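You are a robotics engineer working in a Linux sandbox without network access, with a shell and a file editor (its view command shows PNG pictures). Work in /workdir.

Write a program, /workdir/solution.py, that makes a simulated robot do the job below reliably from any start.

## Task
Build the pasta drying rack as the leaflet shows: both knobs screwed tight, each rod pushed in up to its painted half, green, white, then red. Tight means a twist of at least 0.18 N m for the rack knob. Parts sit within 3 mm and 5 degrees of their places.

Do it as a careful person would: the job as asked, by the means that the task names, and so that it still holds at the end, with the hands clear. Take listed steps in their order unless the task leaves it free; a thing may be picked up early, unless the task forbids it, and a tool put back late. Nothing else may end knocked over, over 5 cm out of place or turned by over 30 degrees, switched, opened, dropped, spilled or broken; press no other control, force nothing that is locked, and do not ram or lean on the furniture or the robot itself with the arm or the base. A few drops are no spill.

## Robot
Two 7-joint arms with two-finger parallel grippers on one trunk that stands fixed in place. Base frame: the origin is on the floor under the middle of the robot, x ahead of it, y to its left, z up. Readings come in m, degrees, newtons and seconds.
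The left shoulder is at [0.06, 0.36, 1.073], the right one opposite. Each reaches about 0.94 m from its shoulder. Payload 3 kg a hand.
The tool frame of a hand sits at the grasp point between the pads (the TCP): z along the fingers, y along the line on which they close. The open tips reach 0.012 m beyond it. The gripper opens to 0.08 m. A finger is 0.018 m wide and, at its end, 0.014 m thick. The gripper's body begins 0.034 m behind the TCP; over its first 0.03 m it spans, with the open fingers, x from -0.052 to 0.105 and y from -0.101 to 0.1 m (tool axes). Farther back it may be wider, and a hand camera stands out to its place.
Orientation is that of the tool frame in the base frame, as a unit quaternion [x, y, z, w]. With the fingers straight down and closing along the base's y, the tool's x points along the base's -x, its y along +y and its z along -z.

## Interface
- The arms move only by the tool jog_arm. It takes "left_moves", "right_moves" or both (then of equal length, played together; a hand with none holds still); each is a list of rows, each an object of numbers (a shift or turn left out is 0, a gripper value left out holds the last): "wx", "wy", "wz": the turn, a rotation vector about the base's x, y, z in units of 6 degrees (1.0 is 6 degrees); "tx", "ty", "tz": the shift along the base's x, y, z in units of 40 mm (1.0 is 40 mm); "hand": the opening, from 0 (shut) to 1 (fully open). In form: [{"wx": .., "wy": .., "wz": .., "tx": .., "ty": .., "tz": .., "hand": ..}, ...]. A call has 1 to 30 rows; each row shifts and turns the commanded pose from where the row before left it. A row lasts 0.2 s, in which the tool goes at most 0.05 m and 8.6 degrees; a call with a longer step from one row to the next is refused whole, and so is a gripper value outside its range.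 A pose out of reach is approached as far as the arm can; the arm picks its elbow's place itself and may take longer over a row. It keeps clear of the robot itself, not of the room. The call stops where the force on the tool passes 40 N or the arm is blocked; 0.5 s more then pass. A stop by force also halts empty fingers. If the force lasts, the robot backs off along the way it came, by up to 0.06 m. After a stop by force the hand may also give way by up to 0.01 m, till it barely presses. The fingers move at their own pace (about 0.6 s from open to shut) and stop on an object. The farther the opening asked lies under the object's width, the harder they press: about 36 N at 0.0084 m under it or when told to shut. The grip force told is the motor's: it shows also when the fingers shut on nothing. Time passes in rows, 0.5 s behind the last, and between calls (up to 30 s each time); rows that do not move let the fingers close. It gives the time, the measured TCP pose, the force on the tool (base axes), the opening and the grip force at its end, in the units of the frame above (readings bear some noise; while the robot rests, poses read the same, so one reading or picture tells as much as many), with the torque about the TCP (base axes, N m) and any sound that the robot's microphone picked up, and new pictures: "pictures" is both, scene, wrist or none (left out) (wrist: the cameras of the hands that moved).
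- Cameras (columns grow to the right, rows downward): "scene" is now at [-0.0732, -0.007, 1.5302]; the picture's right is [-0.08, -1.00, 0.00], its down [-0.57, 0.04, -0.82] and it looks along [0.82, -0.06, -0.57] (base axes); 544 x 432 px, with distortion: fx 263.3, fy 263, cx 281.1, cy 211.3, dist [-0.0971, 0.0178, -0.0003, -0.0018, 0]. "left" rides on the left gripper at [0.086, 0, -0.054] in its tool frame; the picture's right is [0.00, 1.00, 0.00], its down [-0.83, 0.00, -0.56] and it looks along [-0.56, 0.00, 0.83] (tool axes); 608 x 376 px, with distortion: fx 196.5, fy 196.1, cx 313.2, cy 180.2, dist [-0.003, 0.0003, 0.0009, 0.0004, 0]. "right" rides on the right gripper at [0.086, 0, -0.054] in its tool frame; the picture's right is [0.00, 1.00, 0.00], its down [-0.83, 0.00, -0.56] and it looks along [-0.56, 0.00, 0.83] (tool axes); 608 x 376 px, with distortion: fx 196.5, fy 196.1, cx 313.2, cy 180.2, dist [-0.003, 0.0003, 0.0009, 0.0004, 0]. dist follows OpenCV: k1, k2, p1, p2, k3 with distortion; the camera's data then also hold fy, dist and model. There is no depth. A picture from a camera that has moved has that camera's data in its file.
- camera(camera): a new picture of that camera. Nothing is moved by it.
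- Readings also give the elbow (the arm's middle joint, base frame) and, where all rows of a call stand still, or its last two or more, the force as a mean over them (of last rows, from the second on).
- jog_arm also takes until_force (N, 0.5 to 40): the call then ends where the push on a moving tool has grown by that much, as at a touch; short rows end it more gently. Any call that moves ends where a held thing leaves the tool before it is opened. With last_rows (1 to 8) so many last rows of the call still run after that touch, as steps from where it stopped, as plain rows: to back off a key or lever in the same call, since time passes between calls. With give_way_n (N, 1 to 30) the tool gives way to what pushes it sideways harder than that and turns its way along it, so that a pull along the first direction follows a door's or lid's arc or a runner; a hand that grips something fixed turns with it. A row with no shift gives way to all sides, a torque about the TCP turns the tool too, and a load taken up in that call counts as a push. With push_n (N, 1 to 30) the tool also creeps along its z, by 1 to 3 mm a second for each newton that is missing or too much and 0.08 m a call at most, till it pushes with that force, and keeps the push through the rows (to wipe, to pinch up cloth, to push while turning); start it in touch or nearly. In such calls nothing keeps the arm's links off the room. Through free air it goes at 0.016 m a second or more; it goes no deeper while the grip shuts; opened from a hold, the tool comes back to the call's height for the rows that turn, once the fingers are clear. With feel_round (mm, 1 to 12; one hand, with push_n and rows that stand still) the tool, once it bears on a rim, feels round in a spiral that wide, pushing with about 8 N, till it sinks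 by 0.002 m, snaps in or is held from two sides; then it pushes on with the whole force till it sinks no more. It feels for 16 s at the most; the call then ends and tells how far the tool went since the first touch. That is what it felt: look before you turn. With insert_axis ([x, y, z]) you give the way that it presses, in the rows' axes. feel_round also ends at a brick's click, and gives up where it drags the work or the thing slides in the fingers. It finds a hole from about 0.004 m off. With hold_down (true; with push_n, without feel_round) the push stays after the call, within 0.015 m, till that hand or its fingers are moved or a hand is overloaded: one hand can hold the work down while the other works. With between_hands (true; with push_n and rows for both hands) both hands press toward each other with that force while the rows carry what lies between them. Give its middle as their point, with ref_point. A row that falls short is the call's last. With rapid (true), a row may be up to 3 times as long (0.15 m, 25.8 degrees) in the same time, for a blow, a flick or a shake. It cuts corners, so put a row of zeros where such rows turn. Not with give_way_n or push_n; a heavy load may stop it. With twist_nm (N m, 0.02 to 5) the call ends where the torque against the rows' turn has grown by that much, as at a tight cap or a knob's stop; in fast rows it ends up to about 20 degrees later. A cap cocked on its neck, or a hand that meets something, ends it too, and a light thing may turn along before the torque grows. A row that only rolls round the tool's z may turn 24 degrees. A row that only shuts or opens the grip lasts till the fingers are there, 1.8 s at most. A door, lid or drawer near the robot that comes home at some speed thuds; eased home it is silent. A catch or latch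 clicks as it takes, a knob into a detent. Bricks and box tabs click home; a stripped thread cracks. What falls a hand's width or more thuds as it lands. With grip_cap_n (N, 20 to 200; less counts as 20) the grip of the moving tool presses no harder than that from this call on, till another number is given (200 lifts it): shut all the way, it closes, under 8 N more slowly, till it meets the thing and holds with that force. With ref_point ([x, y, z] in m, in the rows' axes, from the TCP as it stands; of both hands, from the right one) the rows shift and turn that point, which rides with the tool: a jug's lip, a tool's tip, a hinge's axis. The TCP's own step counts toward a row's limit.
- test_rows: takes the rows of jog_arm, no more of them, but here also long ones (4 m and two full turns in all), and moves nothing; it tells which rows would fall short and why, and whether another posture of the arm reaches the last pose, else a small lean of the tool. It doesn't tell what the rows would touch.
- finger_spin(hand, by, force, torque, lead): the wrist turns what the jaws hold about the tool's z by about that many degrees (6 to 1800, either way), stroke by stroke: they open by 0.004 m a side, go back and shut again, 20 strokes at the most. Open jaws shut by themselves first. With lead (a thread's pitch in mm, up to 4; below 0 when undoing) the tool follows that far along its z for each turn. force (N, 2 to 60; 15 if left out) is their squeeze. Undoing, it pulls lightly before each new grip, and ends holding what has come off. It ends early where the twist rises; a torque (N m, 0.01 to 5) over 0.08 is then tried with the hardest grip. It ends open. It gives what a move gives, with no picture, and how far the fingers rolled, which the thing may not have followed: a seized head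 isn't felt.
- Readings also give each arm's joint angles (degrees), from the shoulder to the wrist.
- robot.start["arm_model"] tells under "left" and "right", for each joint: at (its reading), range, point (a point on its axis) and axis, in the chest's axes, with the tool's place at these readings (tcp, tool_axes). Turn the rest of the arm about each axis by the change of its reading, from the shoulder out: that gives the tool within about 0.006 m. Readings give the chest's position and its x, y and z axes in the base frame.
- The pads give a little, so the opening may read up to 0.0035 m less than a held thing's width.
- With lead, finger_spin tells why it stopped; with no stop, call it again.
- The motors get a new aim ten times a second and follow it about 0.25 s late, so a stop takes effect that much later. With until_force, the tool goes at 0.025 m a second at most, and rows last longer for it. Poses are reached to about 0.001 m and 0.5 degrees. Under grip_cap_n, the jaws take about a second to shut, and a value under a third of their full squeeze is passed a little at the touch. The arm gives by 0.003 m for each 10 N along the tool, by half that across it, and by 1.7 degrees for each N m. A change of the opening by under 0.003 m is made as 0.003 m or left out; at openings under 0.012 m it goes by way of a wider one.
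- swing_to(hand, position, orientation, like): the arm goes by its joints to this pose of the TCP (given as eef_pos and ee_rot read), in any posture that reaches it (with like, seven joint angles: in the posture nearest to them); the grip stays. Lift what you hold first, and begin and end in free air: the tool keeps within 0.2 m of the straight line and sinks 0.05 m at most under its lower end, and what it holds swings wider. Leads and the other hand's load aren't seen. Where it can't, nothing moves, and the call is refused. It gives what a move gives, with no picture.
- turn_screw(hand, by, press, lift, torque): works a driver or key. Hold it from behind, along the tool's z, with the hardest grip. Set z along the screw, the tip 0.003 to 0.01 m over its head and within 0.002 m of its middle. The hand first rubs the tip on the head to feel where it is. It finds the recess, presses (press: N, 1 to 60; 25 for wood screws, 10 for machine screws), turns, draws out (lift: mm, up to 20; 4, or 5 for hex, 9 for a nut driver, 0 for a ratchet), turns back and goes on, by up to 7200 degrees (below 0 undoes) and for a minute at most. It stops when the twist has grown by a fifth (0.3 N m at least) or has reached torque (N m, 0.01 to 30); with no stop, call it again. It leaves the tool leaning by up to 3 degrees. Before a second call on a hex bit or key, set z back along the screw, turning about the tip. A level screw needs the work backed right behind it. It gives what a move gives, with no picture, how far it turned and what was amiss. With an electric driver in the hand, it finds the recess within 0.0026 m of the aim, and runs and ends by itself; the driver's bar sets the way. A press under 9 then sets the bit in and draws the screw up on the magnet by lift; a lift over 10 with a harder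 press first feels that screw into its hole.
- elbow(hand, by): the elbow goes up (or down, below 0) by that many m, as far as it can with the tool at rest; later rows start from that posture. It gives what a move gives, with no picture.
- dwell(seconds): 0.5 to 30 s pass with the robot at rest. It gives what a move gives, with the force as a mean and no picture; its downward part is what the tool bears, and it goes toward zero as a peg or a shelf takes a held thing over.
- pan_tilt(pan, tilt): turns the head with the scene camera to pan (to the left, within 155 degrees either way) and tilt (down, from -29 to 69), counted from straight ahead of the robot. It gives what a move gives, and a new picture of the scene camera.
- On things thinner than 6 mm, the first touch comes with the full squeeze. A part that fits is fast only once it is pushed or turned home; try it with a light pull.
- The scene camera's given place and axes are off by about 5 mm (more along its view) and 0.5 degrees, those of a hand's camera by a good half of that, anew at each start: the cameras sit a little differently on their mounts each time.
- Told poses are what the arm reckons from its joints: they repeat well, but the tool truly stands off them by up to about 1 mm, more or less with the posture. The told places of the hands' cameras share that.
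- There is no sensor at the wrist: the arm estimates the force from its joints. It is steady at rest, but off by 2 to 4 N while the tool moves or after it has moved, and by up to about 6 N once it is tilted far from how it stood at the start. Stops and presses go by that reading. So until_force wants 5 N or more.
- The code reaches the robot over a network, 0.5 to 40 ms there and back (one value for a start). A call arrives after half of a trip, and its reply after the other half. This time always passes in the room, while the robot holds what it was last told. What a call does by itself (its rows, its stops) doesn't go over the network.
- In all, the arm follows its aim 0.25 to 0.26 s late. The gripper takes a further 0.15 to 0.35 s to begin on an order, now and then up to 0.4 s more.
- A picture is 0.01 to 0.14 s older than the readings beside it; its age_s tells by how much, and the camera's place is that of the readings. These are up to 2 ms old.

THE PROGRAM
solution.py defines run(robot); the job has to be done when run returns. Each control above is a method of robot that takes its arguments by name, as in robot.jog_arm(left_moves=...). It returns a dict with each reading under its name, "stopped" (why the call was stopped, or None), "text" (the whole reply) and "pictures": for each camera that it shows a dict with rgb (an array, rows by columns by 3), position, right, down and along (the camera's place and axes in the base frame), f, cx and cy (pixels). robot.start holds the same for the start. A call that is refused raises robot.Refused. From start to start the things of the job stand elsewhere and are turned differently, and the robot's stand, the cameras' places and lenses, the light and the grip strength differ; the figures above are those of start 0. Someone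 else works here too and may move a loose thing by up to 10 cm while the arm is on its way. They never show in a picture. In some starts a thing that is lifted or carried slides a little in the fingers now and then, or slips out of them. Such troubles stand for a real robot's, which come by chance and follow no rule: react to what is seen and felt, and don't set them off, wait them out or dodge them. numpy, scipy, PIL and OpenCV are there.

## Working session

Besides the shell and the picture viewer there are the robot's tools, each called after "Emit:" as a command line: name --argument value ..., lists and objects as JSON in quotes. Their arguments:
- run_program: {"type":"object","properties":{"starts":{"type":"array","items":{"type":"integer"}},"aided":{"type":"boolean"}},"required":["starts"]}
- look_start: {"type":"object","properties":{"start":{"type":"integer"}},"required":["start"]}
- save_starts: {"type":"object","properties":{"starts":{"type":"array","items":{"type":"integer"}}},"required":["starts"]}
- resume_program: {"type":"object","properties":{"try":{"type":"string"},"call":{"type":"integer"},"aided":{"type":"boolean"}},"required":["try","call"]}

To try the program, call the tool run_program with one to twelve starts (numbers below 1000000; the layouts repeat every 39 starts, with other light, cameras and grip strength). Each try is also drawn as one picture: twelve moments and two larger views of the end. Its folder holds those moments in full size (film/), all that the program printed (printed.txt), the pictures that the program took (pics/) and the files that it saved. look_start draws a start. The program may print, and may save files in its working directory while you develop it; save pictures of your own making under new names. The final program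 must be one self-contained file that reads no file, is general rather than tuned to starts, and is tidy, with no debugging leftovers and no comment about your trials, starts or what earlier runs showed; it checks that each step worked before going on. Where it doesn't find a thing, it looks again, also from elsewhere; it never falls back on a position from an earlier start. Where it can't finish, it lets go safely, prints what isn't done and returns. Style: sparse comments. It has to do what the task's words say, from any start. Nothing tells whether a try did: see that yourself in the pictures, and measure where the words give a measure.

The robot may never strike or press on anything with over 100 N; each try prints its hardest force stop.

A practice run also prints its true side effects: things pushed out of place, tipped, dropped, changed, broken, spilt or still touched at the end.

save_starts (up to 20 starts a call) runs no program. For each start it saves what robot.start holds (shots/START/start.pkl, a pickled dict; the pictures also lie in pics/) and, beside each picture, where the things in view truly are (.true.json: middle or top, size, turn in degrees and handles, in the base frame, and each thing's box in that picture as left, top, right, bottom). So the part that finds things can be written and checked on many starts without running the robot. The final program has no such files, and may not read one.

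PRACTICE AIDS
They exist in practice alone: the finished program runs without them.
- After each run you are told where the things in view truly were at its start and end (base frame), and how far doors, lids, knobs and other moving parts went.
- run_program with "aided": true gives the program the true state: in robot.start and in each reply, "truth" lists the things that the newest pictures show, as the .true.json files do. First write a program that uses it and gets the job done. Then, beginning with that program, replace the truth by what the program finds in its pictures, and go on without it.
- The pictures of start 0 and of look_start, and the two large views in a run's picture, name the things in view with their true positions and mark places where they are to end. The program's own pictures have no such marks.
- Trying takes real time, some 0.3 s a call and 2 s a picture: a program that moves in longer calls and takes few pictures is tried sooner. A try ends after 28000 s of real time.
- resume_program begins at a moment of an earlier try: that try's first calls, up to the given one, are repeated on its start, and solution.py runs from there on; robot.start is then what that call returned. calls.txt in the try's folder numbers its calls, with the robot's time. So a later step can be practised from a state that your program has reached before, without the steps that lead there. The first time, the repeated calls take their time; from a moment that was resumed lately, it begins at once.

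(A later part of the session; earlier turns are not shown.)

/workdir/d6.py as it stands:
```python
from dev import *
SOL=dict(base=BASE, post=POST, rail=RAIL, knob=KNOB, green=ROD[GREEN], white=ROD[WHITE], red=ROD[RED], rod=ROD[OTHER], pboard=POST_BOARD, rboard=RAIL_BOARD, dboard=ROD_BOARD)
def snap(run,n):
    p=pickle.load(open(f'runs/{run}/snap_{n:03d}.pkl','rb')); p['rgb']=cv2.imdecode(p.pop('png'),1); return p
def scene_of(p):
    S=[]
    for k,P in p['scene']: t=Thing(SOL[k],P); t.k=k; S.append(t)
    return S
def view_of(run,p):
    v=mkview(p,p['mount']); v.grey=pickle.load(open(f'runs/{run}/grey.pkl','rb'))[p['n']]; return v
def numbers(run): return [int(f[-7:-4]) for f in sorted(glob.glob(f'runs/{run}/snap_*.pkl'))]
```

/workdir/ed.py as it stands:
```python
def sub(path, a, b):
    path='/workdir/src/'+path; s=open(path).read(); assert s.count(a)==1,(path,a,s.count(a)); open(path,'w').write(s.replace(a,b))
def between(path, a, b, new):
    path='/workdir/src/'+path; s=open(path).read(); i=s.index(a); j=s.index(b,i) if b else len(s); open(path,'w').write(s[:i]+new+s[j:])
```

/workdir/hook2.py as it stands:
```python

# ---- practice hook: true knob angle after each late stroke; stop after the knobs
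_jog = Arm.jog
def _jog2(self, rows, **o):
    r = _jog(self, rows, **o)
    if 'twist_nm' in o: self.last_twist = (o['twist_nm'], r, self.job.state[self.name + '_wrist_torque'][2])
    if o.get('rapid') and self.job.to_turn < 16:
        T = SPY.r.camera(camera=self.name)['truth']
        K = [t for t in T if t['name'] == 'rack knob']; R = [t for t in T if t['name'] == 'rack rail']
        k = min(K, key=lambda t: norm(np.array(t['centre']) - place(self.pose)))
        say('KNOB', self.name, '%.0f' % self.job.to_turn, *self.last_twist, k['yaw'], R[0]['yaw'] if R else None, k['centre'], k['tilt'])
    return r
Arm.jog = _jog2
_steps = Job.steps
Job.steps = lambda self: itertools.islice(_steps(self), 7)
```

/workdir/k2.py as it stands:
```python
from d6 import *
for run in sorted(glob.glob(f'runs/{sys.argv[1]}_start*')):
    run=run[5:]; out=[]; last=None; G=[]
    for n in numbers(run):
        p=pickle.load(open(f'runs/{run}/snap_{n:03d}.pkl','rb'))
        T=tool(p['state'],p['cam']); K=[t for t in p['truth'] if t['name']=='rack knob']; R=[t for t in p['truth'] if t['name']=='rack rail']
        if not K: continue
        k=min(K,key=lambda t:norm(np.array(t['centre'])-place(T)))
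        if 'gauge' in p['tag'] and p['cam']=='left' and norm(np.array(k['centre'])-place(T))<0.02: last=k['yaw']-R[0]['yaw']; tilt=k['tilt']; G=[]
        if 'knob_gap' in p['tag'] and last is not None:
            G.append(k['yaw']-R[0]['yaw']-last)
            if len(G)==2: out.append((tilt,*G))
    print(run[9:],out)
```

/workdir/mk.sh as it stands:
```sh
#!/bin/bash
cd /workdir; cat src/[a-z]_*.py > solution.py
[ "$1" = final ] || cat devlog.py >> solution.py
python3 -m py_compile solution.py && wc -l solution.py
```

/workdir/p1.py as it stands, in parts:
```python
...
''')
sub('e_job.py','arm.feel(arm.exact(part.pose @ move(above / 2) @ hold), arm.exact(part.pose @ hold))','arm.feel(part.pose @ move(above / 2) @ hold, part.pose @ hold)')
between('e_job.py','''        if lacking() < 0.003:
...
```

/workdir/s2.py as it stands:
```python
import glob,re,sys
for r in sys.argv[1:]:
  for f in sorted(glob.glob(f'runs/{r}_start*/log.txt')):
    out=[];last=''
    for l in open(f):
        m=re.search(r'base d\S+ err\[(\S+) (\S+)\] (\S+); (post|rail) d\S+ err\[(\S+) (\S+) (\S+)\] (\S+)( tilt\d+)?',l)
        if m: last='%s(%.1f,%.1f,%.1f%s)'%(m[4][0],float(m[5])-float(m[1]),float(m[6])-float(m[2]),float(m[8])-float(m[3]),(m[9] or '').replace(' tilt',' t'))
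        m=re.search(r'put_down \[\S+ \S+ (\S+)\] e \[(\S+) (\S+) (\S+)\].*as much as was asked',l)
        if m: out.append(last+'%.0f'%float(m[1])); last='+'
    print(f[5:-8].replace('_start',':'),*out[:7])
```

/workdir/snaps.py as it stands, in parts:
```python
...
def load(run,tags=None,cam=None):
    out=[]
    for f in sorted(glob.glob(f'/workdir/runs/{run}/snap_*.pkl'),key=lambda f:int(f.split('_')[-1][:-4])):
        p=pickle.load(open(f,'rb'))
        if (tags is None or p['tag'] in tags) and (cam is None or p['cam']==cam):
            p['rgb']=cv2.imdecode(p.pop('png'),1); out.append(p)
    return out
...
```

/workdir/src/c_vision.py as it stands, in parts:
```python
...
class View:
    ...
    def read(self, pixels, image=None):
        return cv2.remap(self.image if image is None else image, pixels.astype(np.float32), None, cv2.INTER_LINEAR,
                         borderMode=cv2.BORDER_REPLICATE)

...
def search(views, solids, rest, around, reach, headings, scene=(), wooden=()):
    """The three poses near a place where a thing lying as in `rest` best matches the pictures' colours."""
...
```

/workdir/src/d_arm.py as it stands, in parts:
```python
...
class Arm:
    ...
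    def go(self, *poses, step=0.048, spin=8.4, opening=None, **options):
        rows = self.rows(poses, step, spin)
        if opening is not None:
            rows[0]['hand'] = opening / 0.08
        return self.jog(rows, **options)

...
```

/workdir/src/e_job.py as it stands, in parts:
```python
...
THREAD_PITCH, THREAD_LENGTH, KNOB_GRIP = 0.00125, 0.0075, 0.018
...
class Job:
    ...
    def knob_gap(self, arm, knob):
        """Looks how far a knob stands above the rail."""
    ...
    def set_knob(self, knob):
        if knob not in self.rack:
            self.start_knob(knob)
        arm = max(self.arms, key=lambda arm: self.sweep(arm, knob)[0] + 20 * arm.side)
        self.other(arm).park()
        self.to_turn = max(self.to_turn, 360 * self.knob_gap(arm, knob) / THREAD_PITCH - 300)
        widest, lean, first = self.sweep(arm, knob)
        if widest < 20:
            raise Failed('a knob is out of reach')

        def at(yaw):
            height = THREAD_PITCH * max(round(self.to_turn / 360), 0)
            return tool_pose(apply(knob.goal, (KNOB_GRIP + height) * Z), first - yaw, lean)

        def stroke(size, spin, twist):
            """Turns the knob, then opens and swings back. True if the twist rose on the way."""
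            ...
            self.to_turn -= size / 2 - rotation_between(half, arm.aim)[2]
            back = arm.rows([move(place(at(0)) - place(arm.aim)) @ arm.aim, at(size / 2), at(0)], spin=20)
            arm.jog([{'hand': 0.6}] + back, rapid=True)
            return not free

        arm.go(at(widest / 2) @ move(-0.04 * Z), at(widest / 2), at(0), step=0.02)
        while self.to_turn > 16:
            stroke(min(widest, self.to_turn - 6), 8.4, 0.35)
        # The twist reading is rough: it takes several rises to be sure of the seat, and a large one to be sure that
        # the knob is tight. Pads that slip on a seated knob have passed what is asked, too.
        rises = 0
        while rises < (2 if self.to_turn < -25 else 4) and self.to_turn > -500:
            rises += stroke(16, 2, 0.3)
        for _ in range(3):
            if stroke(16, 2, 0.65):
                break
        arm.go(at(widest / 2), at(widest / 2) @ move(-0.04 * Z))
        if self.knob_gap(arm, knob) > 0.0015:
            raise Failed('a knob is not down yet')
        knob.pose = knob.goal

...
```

```bash
cd /workdir; export OMP_NUM_THREADS=1; python3 k2.py 027; cat > k4.py <<'E'
import sys,glob
for d in sorted(glob.glob(f'runs/{sys.argv[1]}_start*')):
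    seq=[]; print(d[14:], 'sounds:',sum('heard' in l for l in open(d+'/log.txt')), 'long stops', end=' ')
    n=0;tot=0; out=[]
    for l in open(d+'/log.txt'):
        if l.startswith('KNOB'):
            w=l.split(); seq.append((w[2],w[3],w[4]=='False',w[5],float(w[6]),w[7]))
        elif 'stroke' in l and not seq: n+='stopped' in l; tot+=1
        if 'look' in l and 'knob_gap' in l and seq:
            k0=seq[-1][4]; out.append(' '.join('%s%s%+.0f'%({'0.35':'L','0.3':'s','0.65':'B'}[s[1]],'!' if s[2] else '',s[4]-k0) for s in seq)+' rail %s>%s to_turn %s'%(seq[0][5],seq[-1][5],seq[-1][0])); seq=[]
    print(n,tot//3); print('   '+'\n   '.join(out))
E
python3 k4.py 027
```

```text
104 [(0, -41.0, -12.0), (0, -39.0, -2.0)]
116 [(0, -39.0, -13.0), (0, -41.0, -7.0)]
156 [(2, -39.0, -8.0), (1, -40.0, -3.0)]
163 [(0, -40.0, -8.0), (0, -40.0, -4.0)]
165 [(1, -40.0, -10.0), (0, -40.0, -11.0)]
169 [(1, -41.0, -9.0), (0, -38.0, -6.0)]
172 [(0, -39.0, -11.0), (0, -40.0, -13.0)]
176 [(0, -40.0, -13.0), (0, -39.0, -10.0)]
179 [(0, -40.0, -6.0), (0, -41.0, -5.0)]
184 [(0, -39.0, -9.0), (0, -41.0, -6.0)]
187 [(0, -41.0, -10.0), (0, -41.0, -13.0)]
44 [(0, -40.0, -11.0), (1, -40.0, -5.0)]
104 sounds: 0 long stops 0 40
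   L+27 s+11 s!+3 s!+3 s!+2 B+2 B+0 B+0 rail -89.0>-89.0 to_turn -78
   L+12 s!+11 s!+8 s!+5 s!+5 B+1 B+0 B+0 rail -89.0>-90.0 to_turn -71
116 sounds: 0 long stops 0 45
   L+35 s!+20 s!+8 s!+7 s!+6 B+2 B+0 B+0 rail -89.0>-91.0 to_turn -67
   L+14 s!+6 s!+6 s!+6 s!+5 B+0 B+0 B+0 rail -91.0>-91.0 to_turn -63
156 sounds: 0 long stops 6 30
   L!+17 s!+11 s!+6 s!+5 s!+3 B+1 B!+0 rail -90.0>-90.0 to_turn -34
   L+10 s!+2 s!+0 s+0 B+0 B+0 B+0 rail -90.0>-90.0 to_turn -84
163 sounds: 0 long stops 0 30
   L+21 s+6 s!+5 s!+1 B+0 B+0 B+0 rail -89.0>-89.0 to_turn -77
   L+16 s!+8 s!+5 s!+2 s!+2 B+0 B+0 B+0 rail -89.0>-89.0 to_turn -82
165 sounds: 0 long stops 3 32
   L+21 s!+10 s!+8 s!+6 s!+6 B+1 B+1 B+0 rail -90.0>-90.0 to_turn -62
   L+22 s!+10 s!+7 s!+5 s!+3 B!+0 rail -90.0>-91.0 to_turn -15
169 sounds: 0 long stops 0 27
   L+14 s!+6 s!+3 s!+2 s!+2 B+2 B+0 B+0 rail -90.0>-90.0 to_turn -58
   L+19 s!+11 s+5 s!+4 s!+4 s!+4 B+2 B+1 B+0 rail -90.0>-91.0 to_turn -76
172 sounds: 0 long stops 0 40
   L+19 s!+7 s!+7 s!+6 s!+7 B+0 B!+0 rail -89.0>-90.0 to_turn -46
   L+22 s!+8 s!+6 s!+5 s!+5 B+4 B+2 B+0 rail -90.0>-90.0 to_turn -56
176 sounds: 0 long stops 4 26
   L+21 s!+13 s!+8 s!+7 s!+4 B!+0 rail -90.0>-90.0 to_turn -25
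   L+19 s!+11 s!+7 s!+5 s!+4 B!+0 rail -90.0>-90.0 to_turn -23
179 sounds: 0 long stops 0 45
   L+35 s+19 s+4 s+1 s!+1 s!+1 B+0 B+0 B!+0 rail -89.0>-90.0 to_turn -79
   L+17 s!+6 s!+6 s!+5 s!+1 B+0 B+0 B+0 rail -90.0>-90.0 to_turn -81
184 sounds: 0 long stops 0 40
   L+21 s!+8 s!+4 s!+3 s!+3 B+0 B+0 B+0 rail -89.0>-89.0 to_turn -79
   L+17 s!+3 s!+1 s+0 B+0 B+0 B+0 rail -89.0>-89.0 to_turn -87
187 sounds: 0 long stops 0 32
   L+17 s!+7 s!+2 s!+2 s!+2 B+1 B+1 B+0 rail -90.0>-90.0 to_turn -68
   L+22 s!+14 s!+8 s!+7 s!+6 B+2 B!+0 rail -90.0>-91.0 to_turn -26
44 sounds: 0 long stops 3 29
   L+18 s!+9 s!+6 s!+5 s!+3 B+0 B!+0 rail -90.0>-90.0 to_turn -33
   L+18 s+2 s!+1 s!+0 B+0 B+0 B+0 rail -90.0>-90.0 to_turn -74
```

```bash
cd /workdir && cat > k5.py <<'E'
import sys,glob,re,numpy as np
for d in sorted(glob.glob(f'runs/{sys.argv[1]}_start*')):
    L=open(d+'/log.txt').read().split('\n'); free=[];shut=[];B=[];o=[]; prev=99; seen=False; F=[]
    for l in L:
        m=re.match(r'\d+ t\d+ ([lr]) \S*stroke .*Tz (\S+) o(\S+) q \[(.*)\]',l)
        if m:
            op=float(m.group(3))
            if op<40 and prev<40: last=float(m.group(2)); q=m.group(4); h=m.group(1); O=op; free.append(last) if not seen else 0
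            elif op<40: shut.append(float(m.group(2)))
            prev=op
        if l.startswith('KNOB'):
            seen=True
            if l.split()[3]=='0.65': B.append(last)
        if 'look' in l and 'knob_gap' in l and B:
            print(d[14:],h,'n',len(free),'free %.2f+-%.2f shut %.2f B'%(np.mean(free),np.std(free),np.mean(shut)),B,'=> %.2f'%(np.mean(free)-np.mean(B)),'o',O,'q',q); free=[];shut=[];B=[];seen=False
E
python3 k5.py 027; python3 - <<'E'
import pickle,glob
for s in (104,156,163,179,172,176,187,165):
    import re
    for f in sorted(glob.glob(f'/workdir/runs/027_start{s}/snap_*.pkl')):
        p=pickle.load(open(f,'rb'))
        if 'gauge' in p['tag']: print(s,p['state']['left_finger_force'],end='; '); break
E
```

```text
104 l n 26 free 0.09+-0.07 shut -0.10 B [0.27, 0.18, 0.19] => -0.12 o 30.7 q 46 56 -36 62 7 42 42
104 l n 14 free 0.07+-0.08 shut 0.04 B [0.4, 0.39, 0.39] => -0.32 o 30.7 q 28 54 -41 59 20 69 59
116 l n 31 free 0.08+-0.06 shut 0.20 B [0.4, 0.56, 0.62] => -0.44 o 30.7 q 44 56 -30 59 10 38 26
116 l n 14 free -0.07+-0.07 shut 0.02 B [0.43, 0.4, 0.38] => -0.48 o 30.7 q 31 54 -40 59 20 68 55
156 r n 16 free 0.04+-0.14 shut 0.03 B [0.09, 0.21] => -0.11 o 31.2 q -1 53 27 56 3 67 -76
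156 l n 14 free -0.06+-0.05 shut -0.02 B [0.17, 0.13, 0.2] => -0.23 o 30.8 q 24 46 -11 62 -6 66 70
163 r n 16 free -0.05+-0.06 shut -0.03 B [0.3, 0.32, 0.38] => -0.38 o 30.5 q 4 48 16 62 10 57 -62
163 l n 14 free 0.04+-0.06 shut 0.06 B [0.33, 0.11, 0.38] => -0.23 o 30.8 q 34 51 -31 59 10 68 62
165 r n 18 free 0.14+-0.11 shut -0.01 B [0.5, 0.55, 0.43] => -0.35 o 30.6 q 1 51 26 64 11 46 -60
165 l n 14 free -0.07+-0.07 shut -0.07 B [-0.05] => -0.02 o 31.0 q 30 56 -35 50 14 76 73
169 l n 18 free 0.02+-0.07 shut 0.01 B [0.15, 0.25, 0.14] => -0.16 o 31.6 q 40 51 -25 61 1 54 49
169 l n 9 free -0.04+-0.06 shut -0.03 B [0.18, 0.11, 0.11] => -0.18 o 31.3 q 17 48 -26 59 19 76 57
172 l n 26 free -0.08+-0.07 shut -0.15 B [0.41, 0.13] => -0.35 o 30.6 q 45 55 -35 62 5 42 43
172 l n 14 free -0.03+-0.06 shut -0.09 B [0.14, 0.08, 0.2] => -0.17 o 31.2 q 26 52 -36 58 15 69 60
176 r n 17 free -0.02+-0.11 shut -0.09 B [-0.07] => 0.05 o 30.7 q -4 53 35 63 6 54 -69
176 l n 9 free -0.02+-0.04 shut -0.06 B [0.06] => -0.08 o 30.8 q 26 52 -31 54 24 79 57
179 l n 31 free -0.06+-0.11 shut -0.00 B [0.1, 0.17, 0.08] => -0.18 o 30.8 q 46 60 -36 52 9 46 40
179 l n 14 free -0.13+-0.15 shut 0.01 B [0.38, 0.27, 0.13] => -0.39 o 30.8 q 31 54 -39 58 19 69 57
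184 l n 26 free 0.03+-0.07 shut 0.16 B [0.35, 0.6, 0.51] => -0.46 o 30.4 q 46 56 -36 62 7 42 41
184 l n 14 free -0.03+-0.07 shut 0.08 B [0.18, 0.48, 0.3] => -0.35 o 30.8 q 27 55 -41 57 20 70 59
187 l n 23 free -0.08+-0.05 shut 0.06 B [0.52, 0.37, 0.46] => -0.53 o 30.8 q 43 54 -27 57 10 52 31
187 l n 9 free -0.04+-0.06 shut -0.04 B [0.4, -0.18] => -0.15 o 30.4 q 26 52 -36 57 28 79 68
44 r n 14 free -0.01+-0.09 shut -0.05 B [0.4, 0.12] => -0.27 o 31.4 q 2 53 22 54 8 68 -77
44 l n 15 free 0.06+-0.16 shut 0.02 B [0.28, 0.4, 0.13] => -0.21 o 31.0 q 25 46 -13 63 -5 66 68
104 38.5; 156 24.8; 163 35.2; 179 24.1; 172 41.3; 176 41.1; 187 40.2; 165 39.4; 
```

```bash
cd /workdir && python3 - <<'E'
import glob,re,numpy as np
A=[];B=[]
for d in sorted(glob.glob('runs/02[167]_start*')):
    L=open(d+'/log.txt').read().split('\n'); g=[]
    for i,l in enumerate(L):
        if 'look' in l and 'knob_gap' in l:
            m=re.search(r'fit \S+ (\S+) knob d(\S+)',' '.join(L[i+1:i+5]))
            if m: g.append((float(m.group(2)),float(m.group(1))))
    if len(g)==4: A+=g[::2]; B+=g[1::2]
A,B=np.array(A),np.array(B)
print(len(A),'first gap',np.percentile(3.75+A[:,0],[0,10,50,90,100]),'last gap',np.percentile(3.75-B[:,0],[0,10,50,90,100]),'share',A[:,1].min(),B[:,1].min())
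E
```

```text
68 first gap [6.55 7.05 7.35 7.88 8.35] last gap [-0.55 -0.28  0.1   0.55  1.15] share 0.72 0.71
```

```bash
cd /workdir && cat > p2.py <<'E'
from ed import *
sub('e_job.py','''        self.to_turn = max(self.to_turn, 360 * self.knob_gap(arm, knob) / THREAD_PITCH - 300)
''','''        by_eye = 360 * self.knob_gap(arm, knob) / THREAD_PITCH
        if by_eye > max(self.to_turn, 0) + 400:
            self.to_turn = by_eye
''')
between('e_job.py','        # The twist reading is rough','        arm.go(at(widest / 2), at(widest / 2) @ move','''        # The twist reading is rough, so only a large rise, felt twice, is trusted. Short of that the pads slip
        # on the seated knob, which also takes more twist than is asked.
        rises = 0
        while rises < 2 and self.to_turn > -96:
            rises += stroke(16, 2, 0.65)
''')
E
python3 p2.py && ./mk.sh && rm -rf old/src_v6d && cp -r src old/src_v6d; python3 s2.py 026 027 2>&1 | tail -26 | cut -c1-220
```

```text
1518 solution.py
026:156 p(0.6,0.1,-1.0)976 p(0.4,0.2,0.0)975 r(0.0,0.2,0.0)982
026:163 p(-0.5,0.2,-0.6 t1)992 p(-0.7,0.3,0.5)974 r(0.5,0.0,0.2)981
026:165 p(0.2,0.5,-1.4)1000 +975 p(-0.2,0.6,-0.2)976 r(0.4,1.1,0.1 t1)982
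026:169 p(-0.5,0.4,-0.5 t1)976 p(0.1,0.1,0.2)975 r(-0.2,-0.6,0.0)982
026:172 p(-1.0,0.5,0.0)976 p(-0.4,0.8,-0.3)975 r(-0.4,-0.3,0.0)982
026:176 p(0.7,0.8,-0.4)975 p(0.4,0.2,0.0)976 r(0.5,0.5,0.3)982
026:179 p(-0.2,0.0,-1.4)976 p(0.1,0.3,0.1)975 r(0.5,0.7,0.0)982
026:182 p(-0.2,0.9,-0.5 t1)976 p(-0.3,1.3,-0.8)975 r(-0.5,0.0,0.3)982
026:184 p(-0.1,0.5,0.2)975 p(-0.1,1.0,0.7)976 r(0.6,1.2,0.6)982
026:187 p(-0.1,0.6,-0.2)975 p(-0.6,0.6,0.7)976 r(0.8,0.6,0.1)982
026:190 p(0.3,0.5,-0.4)974 p(-0.6,0.2,0.6)975 r(0.2,-0.1,0.8)982
026:194 p(0.3,0.5,-1.4)975 p(0.0,-0.1,-0.3)975 r(0.4,-0.5,-0.9)982
027:104 p(-0.5,-0.7,0.6)975 p(-0.6,0.0,0.0)975 r(-0.2,-0.6,0.9)982
027:116 p(-0.2,0.0,-0.7 t1)975 p(-0.3,-0.8,-0.3)975 r(0.7,0.1,0.1)982
027:156 p(0.3,-0.2,-1.4)974 p(-0.4,-0.3,-0.7)976 r(0.6,-0.1,0.1)982
027:163 p(0.0,0.4,-0.8)975 p(0.2,-0.2,1.8)975 r(0.2,0.3,0.3)982
027:165 p(-1.6,-0.1,0.1)975 r(0.3,1.1,0.3)982
027:169 p(-0.4,0.2,-0.6)975 p(0.1,-0.2,-0.1)976 r(-1.2,-0.6,0.2)982
027:172 p(0.2,0.4,-0.8)975 p(-0.5,0.6,0.5 t1)976 r(0.1,0.8,0.1)982
027:176 p(-0.4,0.6,-0.4)975 p(-0.1,0.2,-0.1)975 r(-0.2,0.8,0.2)983
027:179 p(0.1,1.1,-1.3)975 p(-0.5,-0.3,-0.8)975 r(0.2,0.3,-0.8 t1)983
027:184 p(0.2,0.4,-0.6)975 p(-0.4,0.2,0.5)976 r(0.2,0.7,0.3)982
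027:187 p(-0.4,0.8,0.1)975 p(-0.1,0.3,-0.4)974 r(0.1,0.5,0.3 t1)982
027:44 p(-0.4,0.5,-0.5)976 p(0.3,0.7,0.0)975 r(-0.4,-0.9,0.2)982
```

```bash
cd /workdir && ./mk.sh final && awk 'length>120 {print FNR": "length}' solution.py; python3 -m pyflakes solution.py 2>&1 | head; grep -n "open(\|pickle\|truth\|say(" solution.py
```

```text
1444 solution.py
python3.13: No module named pyflakes
```

Emit:
run_program --starts '[200,203,206,209,212,215,218,221,224,227,230,233]'

```text
start 200: the program ran to its end; ended at 921 s after 540 calls; force stops 0; side effects: none; picture: runs/028_start200/film.png
truly, at the start (base frame, m): rack post middle [0.739, 0.298, 0.89], turned -90.0 degrees; rack post middle [0.811, 0.298, 0.89], turned -90.0 degrees; rack rail middle [0.682, 0.033, 0.797], turned -90.0 degrees; green drying rod middle [0.706, -0.207, 0.79], turned -91.0 degrees; green drying rod middle [0.702, -0.349, 0.79], turned -91.0 degrees; white drying rod middle [0.707, -0.171, 0.79], turned -91.0 degrees; white drying rod middle [0.704, -0.279, 0.79], turned -91.0 degrees; white drying rod middle [0.701, -0.387, 0.79], turned -91.0 degrees; red drying rod middle [0.705, -0.243, 0.79], turned -91.0 degrees; red drying rod middle [0.703, -0.315, 0.79], turned -91.0 degrees; rack knob middle [0.66, 0.378, 0.807], turned -90.0 degrees; rack knob middle [0.66, 0.298, 0.807], turned -90.0 degrees; post board middle [0.735, 0.353, 0.783], turned -90.0 degrees; rail board middle [0.682, 0.033, 0.771], turned -90.0 degrees; rod board middle [0.704, -0.278, 0.774], turned -91.0 degrees
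truly, at the end (base frame, m): rack post middle [0.819, -0.105, 0.881], turned -92.0 degrees; rack post middle [0.823, 0.175, 0.881], turned -92.0 degrees; rack rail middle [0.821, 0.035, 0.973], turned -91.0 degrees; green drying rod middle [0.821, 0.14, 0.973], turned -89.0 degrees; green drying rod middle [0.821, 0.105, 0.973], turned -91.0 degrees; white drying rod middle [0.821, 0.07, 0.973], turned -91.0 degrees; white drying rod middle [0.82, 0.035, 0.973], turned -90.0 degrees; white drying rod middle [0.819, 0.0, 0.973], turned -90.0 degrees; red drying rod middle [0.819, -0.035, 0.973], turned -90.0 degrees; red drying rod middle [0.819, -0.07, 0.973], turned -89.0 degrees; rack knob middle [0.819, -0.105, 1.001], turned -55.0 degrees; rack knob middle [0.823, 0.175, 1.001], turned -72.0 degrees; post board middle [0.735, 0.353, 0.783], turned -90.0 degrees
The rack is built.

start 203: the program ran to its end; ended at 933 s after 540 calls; force stops 0; side effects: none; picture: runs/028_start203/film.png
truly, at the start (base frame, m): rack post middle [0.739, 0.298, 0.89], turned -90.0 degrees; rack post middle [0.811, 0.298, 0.89], turned -90.0 degrees; rack rail middle [0.682, 0.033, 0.797], turned -90.0 degrees; green drying rod middle [0.735, -0.216, 0.79], turned -90.0 degrees; green drying rod middle [0.735, -0.358, 0.79], turned -90.0 degrees; white drying rod middle [0.735, -0.18, 0.79], turned -90.0 degrees; white drying rod middle [0.735, -0.288, 0.79], turned -90.0 degrees; white drying rod middle [0.735, -0.396, 0.79], turned -90.0 degrees; red drying rod middle [0.735, -0.252, 0.79], turned -90.0 degrees; red drying rod middle [0.735, -0.324, 0.79], turned -90.0 degrees; rack knob middle [0.66, 0.378, 0.807], turned -90.0 degrees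; rack knob middle [0.66, 0.298, 0.807], turned -90.0 degrees; rail board middle [0.682, 0.033, 0.771], turned -90.0 degrees; rod board middle [0.735, -0.287, 0.774], turned -90.0 degrees; post board middle [0.735, 0.353, 0.783], turned -90.0 degrees; pasta rack base middle [0.82, 0.033, 0.779], turned -90.0 degrees
truly, at the end (base frame, m): rack post middle [0.819, -0.107, 0.881], turned -92.0 degrees; rack post middle [0.821, 0.173, 0.881], turned -92.0 degrees; rack rail middle [0.82, 0.033, 0.973], turned -90.0 degrees; green drying rod middle [0.82, 0.138, 0.973], turned -89.0 degrees; green drying rod middle [0.82, 0.102, 0.973], turned -91.0 degrees; white drying rod middle [0.82, 0.068, 0.973], turned -90.0 degrees; white drying rod middle [0.82, 0.033, 0.973], turned -90.0 degrees; white drying rod middle [0.819, -0.002, 0.973], turned -90.0 degrees; red drying rod middle [0.819, -0.037, 0.973], turned -90.0 degrees; red drying rod middle [0.819, -0.072, 0.973], turned -91.0 degrees; rack knob middle [0.819, -0.107, 1.001], turned -51.0 degrees; rack knob middle [0.821, 0.173, 1.001], turned -72.0 degrees; post board middle [0.735, 0.353, 0.783], turned -90.0 degrees
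The rack is built.

start 206: the program ran to its end; ended at 1916 s after 3962 calls; force stops 0; side effects: none; picture: runs/028_start206/film.png
truly, at the start (base frame, m): rack post middle [0.739, 0.298, 0.89], turned -90.0 degrees; rack post middle [0.811, 0.298, 0.89], turned -90.0 degrees; rack rail middle [0.682, 0.033, 0.797], turned -90.0 degrees; green drying rod middle [0.7, -0.208, 0.79], turned -88.0 degrees; green drying rod middle [0.704, -0.349, 0.79], turned -88.0 degrees; white drying rod middle [0.699, -0.172, 0.79], turned -88.0 degrees; white drying rod middle [0.702, -0.28, 0.79], turned -88.0 degrees; white drying rod middle [0.705, -0.388, 0.79], turned -88.0 degrees; red drying rod middle [0.701, -0.244, 0.79], turned -88.0 degrees; red drying rod middle [0.703, -0.316, 0.79], turned -88.0 degrees; rack knob middle [0.66, 0.378, 0.807], turned -90.0 degrees; rack knob middle [0.66, 0.298, 0.807], turned -90.0 degrees; rail board middle [0.682, 0.033, 0.771], turned -90.0 degrees; rod board middle [0.702, -0.278, 0.774], turned -88.0 degrees
truly, at the end (base frame, m): rack post middle [0.82, -0.107, 0.881], turned -91.0 degrees; rack post middle [0.82, 0.173, 0.881], turned -91.0 degrees; rack rail middle [0.82, 0.034, 0.973], turned -90.0 degrees; green drying rod middle [0.82, 0.139, 0.973], turned -89.0 degrees; green drying rod middle [0.82, 0.104, 0.973], turned -91.0 degrees; white drying rod middle [0.819, 0.069, 0.973], turned -89.0 degrees; white drying rod middle [0.819, 0.034, 0.973], turned -90.0 degrees; white drying rod middle [0.819, -0.001, 0.973], turned -90.0 degrees; red drying rod middle [0.819, -0.036, 0.973], turned -90.0 degrees; red drying rod middle [0.819, -0.071, 0.973], turned -90.0 degrees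; rack knob middle [0.82, -0.107, 1.001], turned -82.0 degrees; rack knob middle [0.82, 0.173, 1.001], turned -70.0 degrees; post board middle [0.735, 0.353, 0.783], turned -90.0 degrees
Trouble: a part slipped out of the fingers
Trouble: a part lies where it cannot be taken
Trouble: a part lies where it cannot be taken
Trouble: a part lies where it cannot be taken
The rack is built.

start 209: the program ran to its end; ended at 987 s after 575 calls; force stops 0; side effects: none; picture: runs/028_start209/film.png
truly, at the start (base frame, m): rack post middle [0.739, 0.348, 0.89], turned -90.0 degrees; rack post middle [0.811, 0.348, 0.89], turned -90.0 degrees; rack rail middle [0.682, 0.083, 0.797], turned -90.0 degrees; green drying rod middle [0.739, -0.162, 0.79], turned -90.0 degrees; green drying rod middle [0.74, -0.303, 0.79], turned -90.0 degrees; white drying rod middle [0.739, -0.126, 0.79], turned -90.0 degrees; white drying rod middle [0.74, -0.234, 0.79], turned -90.0 degrees; white drying rod middle [0.74, -0.342, 0.79], turned -90.0 degrees; red drying rod middle [0.74, -0.198, 0.79], turned -90.0 degrees; red drying rod middle [0.74, -0.27, 0.79], turned -90.0 degrees; rack knob middle [0.66, 0.428, 0.807], turned -90.0 degrees; rack knob middle [0.66, 0.348, 0.807], turned -90.0 degrees; rail board middle [0.682, 0.083, 0.771], turned -90.0 degrees; post board middle [0.735, 0.403, 0.783], turned -90.0 degrees; pasta rack base middle [0.82, 0.083, 0.779], turned -90.0 degrees
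truly, at the end (base frame, m): rack post middle [0.819, -0.055, 0.881], turned -92.0 degrees; rack post middle [0.821, 0.225, 0.881], turned -92.0 degrees; rack rail middle [0.82, 0.085, 0.973], turned -90.0 degrees; green drying rod middle [0.821, 0.19, 0.973], turned -88.0 degrees; green drying rod middle [0.82, 0.155, 0.973], turned -91.0 degrees; white drying rod middle [0.82, 0.12, 0.973], turned -89.0 degrees; white drying rod middle [0.82, 0.085, 0.973], turned -90.0 degrees; white drying rod middle [0.82, 0.05, 0.973], turned -90.0 degrees; red drying rod middle [0.819, 0.015, 0.973], turned -90.0 degrees; red drying rod middle [0.819, -0.02, 0.973], turned -90.0 degrees; rack knob middle [0.819, -0.055, 1.001], turned -49.0 degrees; rack knob middle [0.821, 0.225, 1.001], turned -91.0 degrees; post board middle [0.735, 0.403, 0.783], turned -90.0 degrees
Trouble: a part slipped out of the fingers
The rack is built.

start 212: the program ran to its end; ended at 912 s after 537 calls; force stops 0; side effects: none; picture: runs/028_start212/film.png
truly, at the start (base frame, m): rack post middle [0.739, 0.348, 0.89], turned -90.0 degrees; rack post middle [0.811, 0.348, 0.89], turned -90.0 degrees; rack rail middle [0.682, 0.083, 0.797], turned -90.0 degrees; green drying rod middle [0.747, -0.159, 0.79], turned -89.0 degrees; green drying rod middle [0.751, -0.301, 0.79], turned -89.0 degrees; white drying rod middle [0.746, -0.124, 0.79], turned -89.0 degrees; white drying rod middle [0.749, -0.231, 0.79], turned -89.0 degrees; white drying rod middle [0.752, -0.339, 0.79], turned -89.0 degrees; red drying rod middle [0.748, -0.195, 0.79], turned -89.0 degrees; red drying rod middle [0.75, -0.267, 0.79], turned -89.0 degrees; rack knob middle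 [0.66, 0.428, 0.807], turned -90.0 degrees; rack knob middle [0.66, 0.348, 0.807], turned -90.0 degrees; rail board middle [0.682, 0.083, 0.771], turned -90.0 degrees; post board middle [0.735, 0.403, 0.783], turned -90.0 degrees; pasta rack base middle [0.82, 0.083, 0.779], turned -90.0 degrees
truly, at the end (base frame, m): rack post middle [0.82, -0.057, 0.881], turned -91.0 degrees; rack post middle [0.82, 0.223, 0.881], turned -91.0 degrees; rack rail middle [0.82, 0.083, 0.973], turned -90.0 degrees; green drying rod middle [0.819, 0.188, 0.973], turned -88.0 degrees; green drying rod middle [0.818, 0.153, 0.973], turned -89.0 degrees; white drying rod middle [0.819, 0.118, 0.973], turned -89.0 degrees; white drying rod middle [0.819, 0.083, 0.973], turned -90.0 degrees; white drying rod middle [0.819, 0.049, 0.973], turned -90.0 degrees; red drying rod middle [0.819, 0.013, 0.973], turned -90.0 degrees; red drying rod middle [0.819, -0.022, 0.973], turned -90.0 degrees; rack knob middle [0.82, -0.057, 1.001], turned -69.0 degrees; rack knob middle [0.82, 0.223, 1.001], turned -66.0 degrees; post board middle [0.735, 0.403, 0.783], turned -90.0 degrees
The rack is built.

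start 215: the program ran to its end; ended at 940 s after 535 calls; force stops 0; side effects: none; picture: runs/028_start215/film.png
truly, at the start (base frame, m): rack post middle [0.739, 0.348, 0.89], turned -90.0 degrees; rack post middle [0.811, 0.348, 0.89], turned -90.0 degrees; rack rail middle [0.682, 0.083, 0.797], turned -90.0 degrees; green drying rod middle [0.735, -0.166, 0.79], turned -90.0 degrees; green drying rod middle [0.735, -0.308, 0.79], turned -90.0 degrees; white drying rod middle [0.735, -0.13, 0.79], turned -90.0 degrees; white drying rod middle [0.735, -0.238, 0.79], turned -90.0 degrees; white drying rod middle [0.735, -0.346, 0.79], turned -90.0 degrees; red drying rod middle [0.735, -0.202, 0.79], turned -90.0 degrees; red drying rod middle [0.735, -0.274, 0.79], turned -90.0 degrees; rack knob middle [0.66, 0.428, 0.807], turned -90.0 degrees; rack knob middle [0.66, 0.348, 0.807], turned -90.0 degrees; rail board middle [0.682, 0.083, 0.771], turned -90.0 degrees; rod board middle [0.735, -0.237, 0.774], turned -90.0 degrees; pasta rack base middle [0.82, 0.083, 0.779], turned -90.0 degrees; post board middle [0.735, 0.403, 0.783], turned -90.0 degrees
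truly, at the end (base frame, m): rack post middle [0.819, -0.057, 0.881], turned -92.0 degrees; rack post middle [0.821, 0.223, 0.881], turned -92.0 degrees; rack rail middle [0.82, 0.084, 0.973], turned -91.0 degrees; green drying rod middle [0.82, 0.188, 0.973], turned -88.0 degrees; green drying rod middle [0.82, 0.153, 0.973], turned -90.0 degrees; white drying rod middle [0.82, 0.118, 0.973], turned -90.0 degrees; white drying rod middle [0.819, 0.083, 0.973], turned -90.0 degrees; white drying rod middle [0.819, 0.049, 0.973], turned -90.0 degrees; red drying rod middle [0.819, 0.014, 0.973], turned -90.0 degrees; red drying rod middle [0.818, -0.022, 0.973], turned -90.0 degrees; rack knob middle [0.819, -0.057, 1.001], turned -74.0 degrees; rack knob middle [0.821, 0.223, 1.001], turned -68.0 degrees; post board middle [0.735, 0.403, 0.783], turned -90.0 degrees
The rack is built.

start 218: the program ran to its end; ended at 376 s after 186 calls; force stops 0; side effects: none; picture: runs/028_start218/film.png
truly, at the start (base frame, m): rack post middle [0.789, 0.398, 0.89], turned -90.0 degrees; rack post middle [0.861, 0.398, 0.89], turned -90.0 degrees; rack rail middle [0.732, 0.133, 0.797], turned -90.0 degrees; green drying rod middle [0.785, -0.116, 0.79], turned -90.0 degrees; green drying rod middle [0.785, -0.258, 0.79], turned -90.0 degrees; white drying rod middle [0.785, -0.08, 0.79], turned -90.0 degrees; white drying rod middle [0.785, -0.188, 0.79], turned -90.0 degrees; white drying rod middle [0.785, -0.296, 0.79], turned -90.0 degrees; red drying rod middle [0.785, -0.152, 0.79], turned -90.0 degrees; red drying rod middle [0.785, -0.224, 0.79], turned -90.0 degrees; rack knob middle [0.71, 0.478, 0.807], turned -90.0 degrees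; rack knob middle [0.71, 0.398, 0.807], turned -90.0 degrees; rail board middle [0.732, 0.133, 0.771], turned -90.0 degrees; rod board middle [0.785, -0.187, 0.774], turned -90.0 degrees
truly, at the end (base frame, m): rack post middle [0.849, -0.007, 0.881], turned -89.0 degrees; rack post middle [0.761, 0.239, 0.792], turned 18.0 degrees; rack rail middle [0.729, 0.132, 0.797], turned -87.0 degrees; green drying rod middle [0.785, -0.116, 0.79], turned -90.0 degrees; green drying rod middle [0.785, -0.258, 0.79], turned -90.0 degrees; white drying rod middle [0.785, -0.08, 0.79], turned -90.0 degrees; white drying rod middle [0.785, -0.188, 0.79], turned -90.0 degrees; white drying rod middle [0.785, -0.296, 0.79], turned -90.0 degrees; red drying rod middle [0.785, -0.152, 0.79], turned -90.0 degrees; red drying rod middle [0.785, -0.224, 0.79], turned -90.0 degrees; rack knob middle [0.71, 0.478, 0.807], turned -90.0 degrees; rack knob middle [0.71, 0.398, 0.807], turned -90.0 degrees; post board middle [0.785, 0.453, 0.783], turned -90.0 degrees
Trouble: a part slipped out of the fingers
Trouble: a part lies where it cannot be taken
Trouble: a part lies where it cannot be taken
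Trouble: a part lies where it cannot be taken
Trouble: a part lies where it cannot be taken
Trouble: a part lies where it cannot be taken
Not done: left post, rail, right knob, left knob, rod 1, rod 2, rod 3, rod 4, rod 5, rod 6, rod 7, last check of the rods

start 221: the program ran to its end; ended at 990 s after 586 calls; force stops 0; side effects: none; picture: runs/028_start221/film.png
truly, at the start (base frame, m): rack post middle [0.789, 0.448, 0.89], turned -90.0 degrees; rack post middle [0.861, 0.448, 0.89], turned -90.0 degrees; rack rail middle [0.732, 0.183, 0.797], turned -90.0 degrees; green drying rod middle [0.78, -0.062, 0.79], turned -91.0 degrees; green drying rod middle [0.776, -0.204, 0.79], turned -91.0 degrees; white drying rod middle [0.781, -0.026, 0.79], turned -91.0 degrees; white drying rod middle [0.778, -0.134, 0.79], turned -91.0 degrees; white drying rod middle [0.775, -0.242, 0.79], turned -91.0 degrees; red drying rod middle [0.779, -0.098, 0.79], turned -91.0 degrees; red drying rod middle [0.777, -0.17, 0.79], turned -91.0 degrees; rack knob middle [0.71, 0.528, 0.807], turned -90.0 degrees; rack knob middle [0.71, 0.448, 0.807], turned -90.0 degrees; rod board middle [0.778, -0.133, 0.774], turned -91.0 degrees; rail board middle [0.732, 0.183, 0.771], turned -90.0 degrees
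truly, at the end (base frame, m): rack post middle [0.851, 0.045, 0.881], turned -91.0 degrees; rack post middle [0.849, 0.325, 0.881], turned -90.0 degrees; rack rail middle [0.85, 0.185, 0.973], turned -89.0 degrees; green drying rod middle [0.848, 0.29, 0.973], turned -89.0 degrees; green drying rod middle [0.849, 0.255, 0.973], turned -91.0 degrees; white drying rod middle [0.849, 0.22, 0.973], turned -89.0 degrees; white drying rod middle [0.849, 0.185, 0.973], turned -88.0 degrees; white drying rod middle [0.85, 0.15, 0.973], turned -89.0 degrees; red drying rod middle [0.85, 0.115, 0.973], turned -88.0 degrees; red drying rod middle [0.851, 0.08, 0.973], turned -89.0 degrees; rack knob middle [0.851, 0.045, 1.001], turned -57.0 degrees; rack knob middle [0.849, 0.325, 1.001], turned -60.0 degrees; post board middle [0.785, 0.503, 0.783], turned -90.0 degrees
The rack is built.

start 224: the program ran to its end; ended at 924 s after 550 calls; force stops 0; side effects: none; picture: runs/028_start224/film.png
truly, at the start (base frame, m): rack post middle [0.739, 0.398, 0.89], turned -90.0 degrees; rack post middle [0.811, 0.398, 0.89], turned -90.0 degrees; rack rail middle [0.682, 0.133, 0.797], turned -90.0 degrees; green drying rod middle [0.735, -0.116, 0.79], turned -90.0 degrees; green drying rod middle [0.735, -0.258, 0.79], turned -90.0 degrees; white drying rod middle [0.735, -0.08, 0.79], turned -90.0 degrees; white drying rod middle [0.735, -0.188, 0.79], turned -90.0 degrees; white drying rod middle [0.735, -0.296, 0.79], turned -90.0 degrees; red drying rod middle [0.735, -0.152, 0.79], turned -90.0 degrees; red drying rod middle [0.735, -0.224, 0.79], turned -90.0 degrees; rack knob middle [0.66, 0.478, 0.807], turned -90.0 degrees;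 rack knob middle [0.66, 0.398, 0.807], turned -90.0 degrees; rail board middle [0.682, 0.133, 0.771], turned -90.0 degrees; rod board middle [0.735, -0.187, 0.774], turned -90.0 degrees; pasta rack base middle [0.82, 0.133, 0.779], turned -90.0 degrees
truly, at the end (base frame, m): rack post middle [0.819, -0.007, 0.881], turned -92.0 degrees; rack post middle [0.822, 0.274, 0.882], turned -92.0 degrees; rack rail middle [0.821, 0.134, 0.973], turned -90.0 degrees; green drying rod middle [0.821, 0.239, 0.973], turned -90.0 degrees; green drying rod middle [0.82, 0.204, 0.973], turned -91.0 degrees; white drying rod middle [0.82, 0.168, 0.973], turned -90.0 degrees; white drying rod middle [0.82, 0.133, 0.973], turned -89.0 degrees; white drying rod middle [0.82, 0.098, 0.973], turned -90.0 degrees; red drying rod middle [0.82, 0.063, 0.973], turned -90.0 degrees; red drying rod middle [0.82, 0.029, 0.973], turned -89.0 degrees; rack knob middle [0.819, -0.007, 1.001], turned -72.0 degrees; rack knob middle [0.822, 0.274, 1.001], turned -87.0 degrees; post board middle [0.735, 0.453, 0.783], turned -90.0 degrees
The rack is built.

start 227: the program ran to its end; ended at 924 s after 537 calls; force stops 0; side effects: none; picture: runs/028_start227/film.png
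truly, at the start (base frame, m): rack post middle [0.739, 0.448, 0.89], turned -90.0 degrees; rack post middle [0.811, 0.448, 0.89], turned -90.0 degrees; rack rail middle [0.682, 0.183, 0.797], turned -90.0 degrees; green drying rod middle [0.729, -0.059, 0.79], turned -92.0 degrees; green drying rod middle [0.723, -0.201, 0.79], turned -93.0 degrees; white drying rod middle [0.731, -0.023, 0.79], turned -92.0 degrees; white drying rod middle [0.726, -0.131, 0.79], turned -92.0 degrees; white drying rod middle [0.722, -0.239, 0.79], turned -92.0 degrees; red drying rod middle [0.728, -0.095, 0.79], turned -92.0 degrees; red drying rod middle [0.725, -0.167, 0.79], turned -92.0 degrees; rack knob middle [0.66, 0.528, 0.807], turned -90.0 degrees; rack knob middle [0.66, 0.448, 0.807], turned -90.0 degrees; rail board middle [0.682, 0.183, 0.771], turned -90.0 degrees; pasta rack base middle [0.82, 0.183, 0.779], turned -90.0 degrees; rod board middle [0.726, -0.13, 0.774], turned -92.0 degrees; post board middle [0.735, 0.503, 0.783], turned -90.0 degrees
truly, at the end (base frame, m): rack post middle [0.818, 0.043, 0.881], turned -92.0 degrees; rack post middle [0.82, 0.323, 0.881], turned -92.0 degrees; rack rail middle [0.819, 0.184, 0.973], turned -90.0 degrees; green drying rod middle [0.818, 0.289, 0.973], turned -90.0 degrees; green drying rod middle [0.818, 0.253, 0.973], turned -91.0 degrees; white drying rod middle [0.818, 0.218, 0.973], turned -87.0 degrees; white drying rod middle [0.818, 0.184, 0.973], turned -89.0 degrees; white drying rod middle [0.818, 0.149, 0.973], turned -89.0 degrees; red drying rod middle [0.818, 0.114, 0.973], turned -90.0 degrees; red drying rod middle [0.818, 0.078, 0.973], turned -90.0 degrees; rack knob middle [0.818, 0.043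, 1.001], turned -70.0 degrees; rack knob middle [0.82, 0.323, 1.001], turned -81.0 degrees; post board middle [0.735, 0.503, 0.783], turned -90.0 degrees
The rack is built.

start 230: the program ran to its end; ended at 963 s after 560 calls; force stops 0; side effects: none; picture: runs/028_start230/film.png
truly, at the start (base frame, m): rack post middle [0.798, 0.295, 0.89], turned -90.0 degrees; rack post middle [0.87, 0.294, 0.89], turned -90.0 degrees; rack rail middle [0.732, 0.033, 0.797], turned -90.0 degrees; green drying rod middle [0.785, -0.216, 0.79], turned -90.0 degrees; green drying rod middle [0.785, -0.358, 0.79], turned -90.0 degrees; white drying rod middle [0.785, -0.18, 0.79], turned -90.0 degrees; white drying rod middle [0.785, -0.288, 0.79], turned -90.0 degrees; white drying rod middle [0.785, -0.396, 0.79], turned -90.0 degrees; red drying rod middle [0.785, -0.252, 0.79], turned -90.0 degrees; red drying rod middle [0.785, -0.324, 0.79], turned -90.0 degrees; rack knob middle [0.72, 0.375, 0.807], turned -90.0 degrees; rack knob middle [0.719, 0.295, 0.807], turned -90.0 degrees; rod board middle [0.785, -0.287, 0.774], turned -90.0 degrees; rail board middle [0.732, 0.033, 0.771], turned -90.0 degrees; post board middle [0.794, 0.35, 0.783], turned -90.0 degrees; pasta rack base middle [0.87, 0.033, 0.779], turned -90.0 degrees
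truly, at the end (base frame, m): rack post middle [0.833, -0.105, 0.881], turned -91.0 degrees; rack post middle [0.83, 0.175, 0.881], turned -91.0 degrees; rack rail middle [0.831, 0.035, 0.973], turned -89.0 degrees; green drying rod middle [0.829, 0.14, 0.973], turned -88.0 degrees; green drying rod middle [0.829, 0.105, 0.973], turned -89.0 degrees; white drying rod middle [0.83, 0.07, 0.973], turned -89.0 degrees; white drying rod middle [0.831, 0.035, 0.973], turned -89.0 degrees; white drying rod middle [0.831, 0.001, 0.973], turned -89.0 degrees; red drying rod middle [0.832, -0.035, 0.973], turned -89.0 degrees; red drying rod middle [0.832, -0.07, 0.973], turned -88.0 degrees; rack knob middle [0.833, -0.105, 1.001], turned -50.0 degrees; rack knob middle [0.83, 0.175, 1.001], turned -73.0 degrees
The rack is built.

start 233: the program ran to its end; ended at 1007 s after 599 calls; force stops 0; side effects: none; picture: runs/028_start233/film.png
truly, at the start (base frame, m): rack post middle [0.789, 0.398, 0.89], turned -90.0 degrees; rack post middle [0.861, 0.398, 0.89], turned -90.0 degrees; rack rail middle [0.732, 0.133, 0.797], turned -90.0 degrees; green drying rod middle [0.785, -0.116, 0.79], turned -90.0 degrees; green drying rod middle [0.785, -0.258, 0.79], turned -90.0 degrees; white drying rod middle [0.785, -0.08, 0.79], turned -90.0 degrees; white drying rod middle [0.785, -0.188, 0.79], turned -90.0 degrees; white drying rod middle [0.785, -0.296, 0.79], turned -90.0 degrees; red drying rod middle [0.785, -0.152, 0.79], turned -90.0 degrees; red drying rod middle [0.785, -0.224, 0.79], turned -90.0 degrees; rack knob middle [0.71, 0.478, 0.807], turned -90.0 degrees; rack knob middle [0.71, 0.398, 0.807], turned -90.0 degrees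; rod board middle [0.785, -0.187, 0.774], turned -90.0 degrees; rail board middle [0.732, 0.133, 0.771], turned -90.0 degrees; post board middle [0.785, 0.453, 0.783], turned -90.0 degrees
truly, at the end (base frame, m): rack post middle [0.844, -0.003, 0.881], turned -91.0 degrees; rack post middle [0.846, 0.276, 0.881], turned -92.0 degrees; rack rail middle [0.845, 0.136, 0.973], turned -90.0 degrees; green drying rod middle [0.845, 0.241, 0.973], turned -90.0 degrees; green drying rod middle [0.845, 0.206, 0.973], turned -90.0 degrees; white drying rod middle [0.845, 0.171, 0.973], turned -88.0 degrees; white drying rod middle [0.844, 0.136, 0.973], turned -90.0 degrees; white drying rod middle [0.844, 0.101, 0.973], turned -90.0 degrees; red drying rod middle [0.844, 0.066, 0.973], turned -90.0 degrees; red drying rod middle [0.844, 0.031, 0.973], turned -90.0 degrees; rack knob middle [0.844, -0.003, 1.001], turned -63.0 degrees; rack knob middle [0.846, 0.276, 1.001], turned -64.0 degrees; post board middle [0.785, 0.453, 0.783], turned -90.0 degrees
The rack is built.
```

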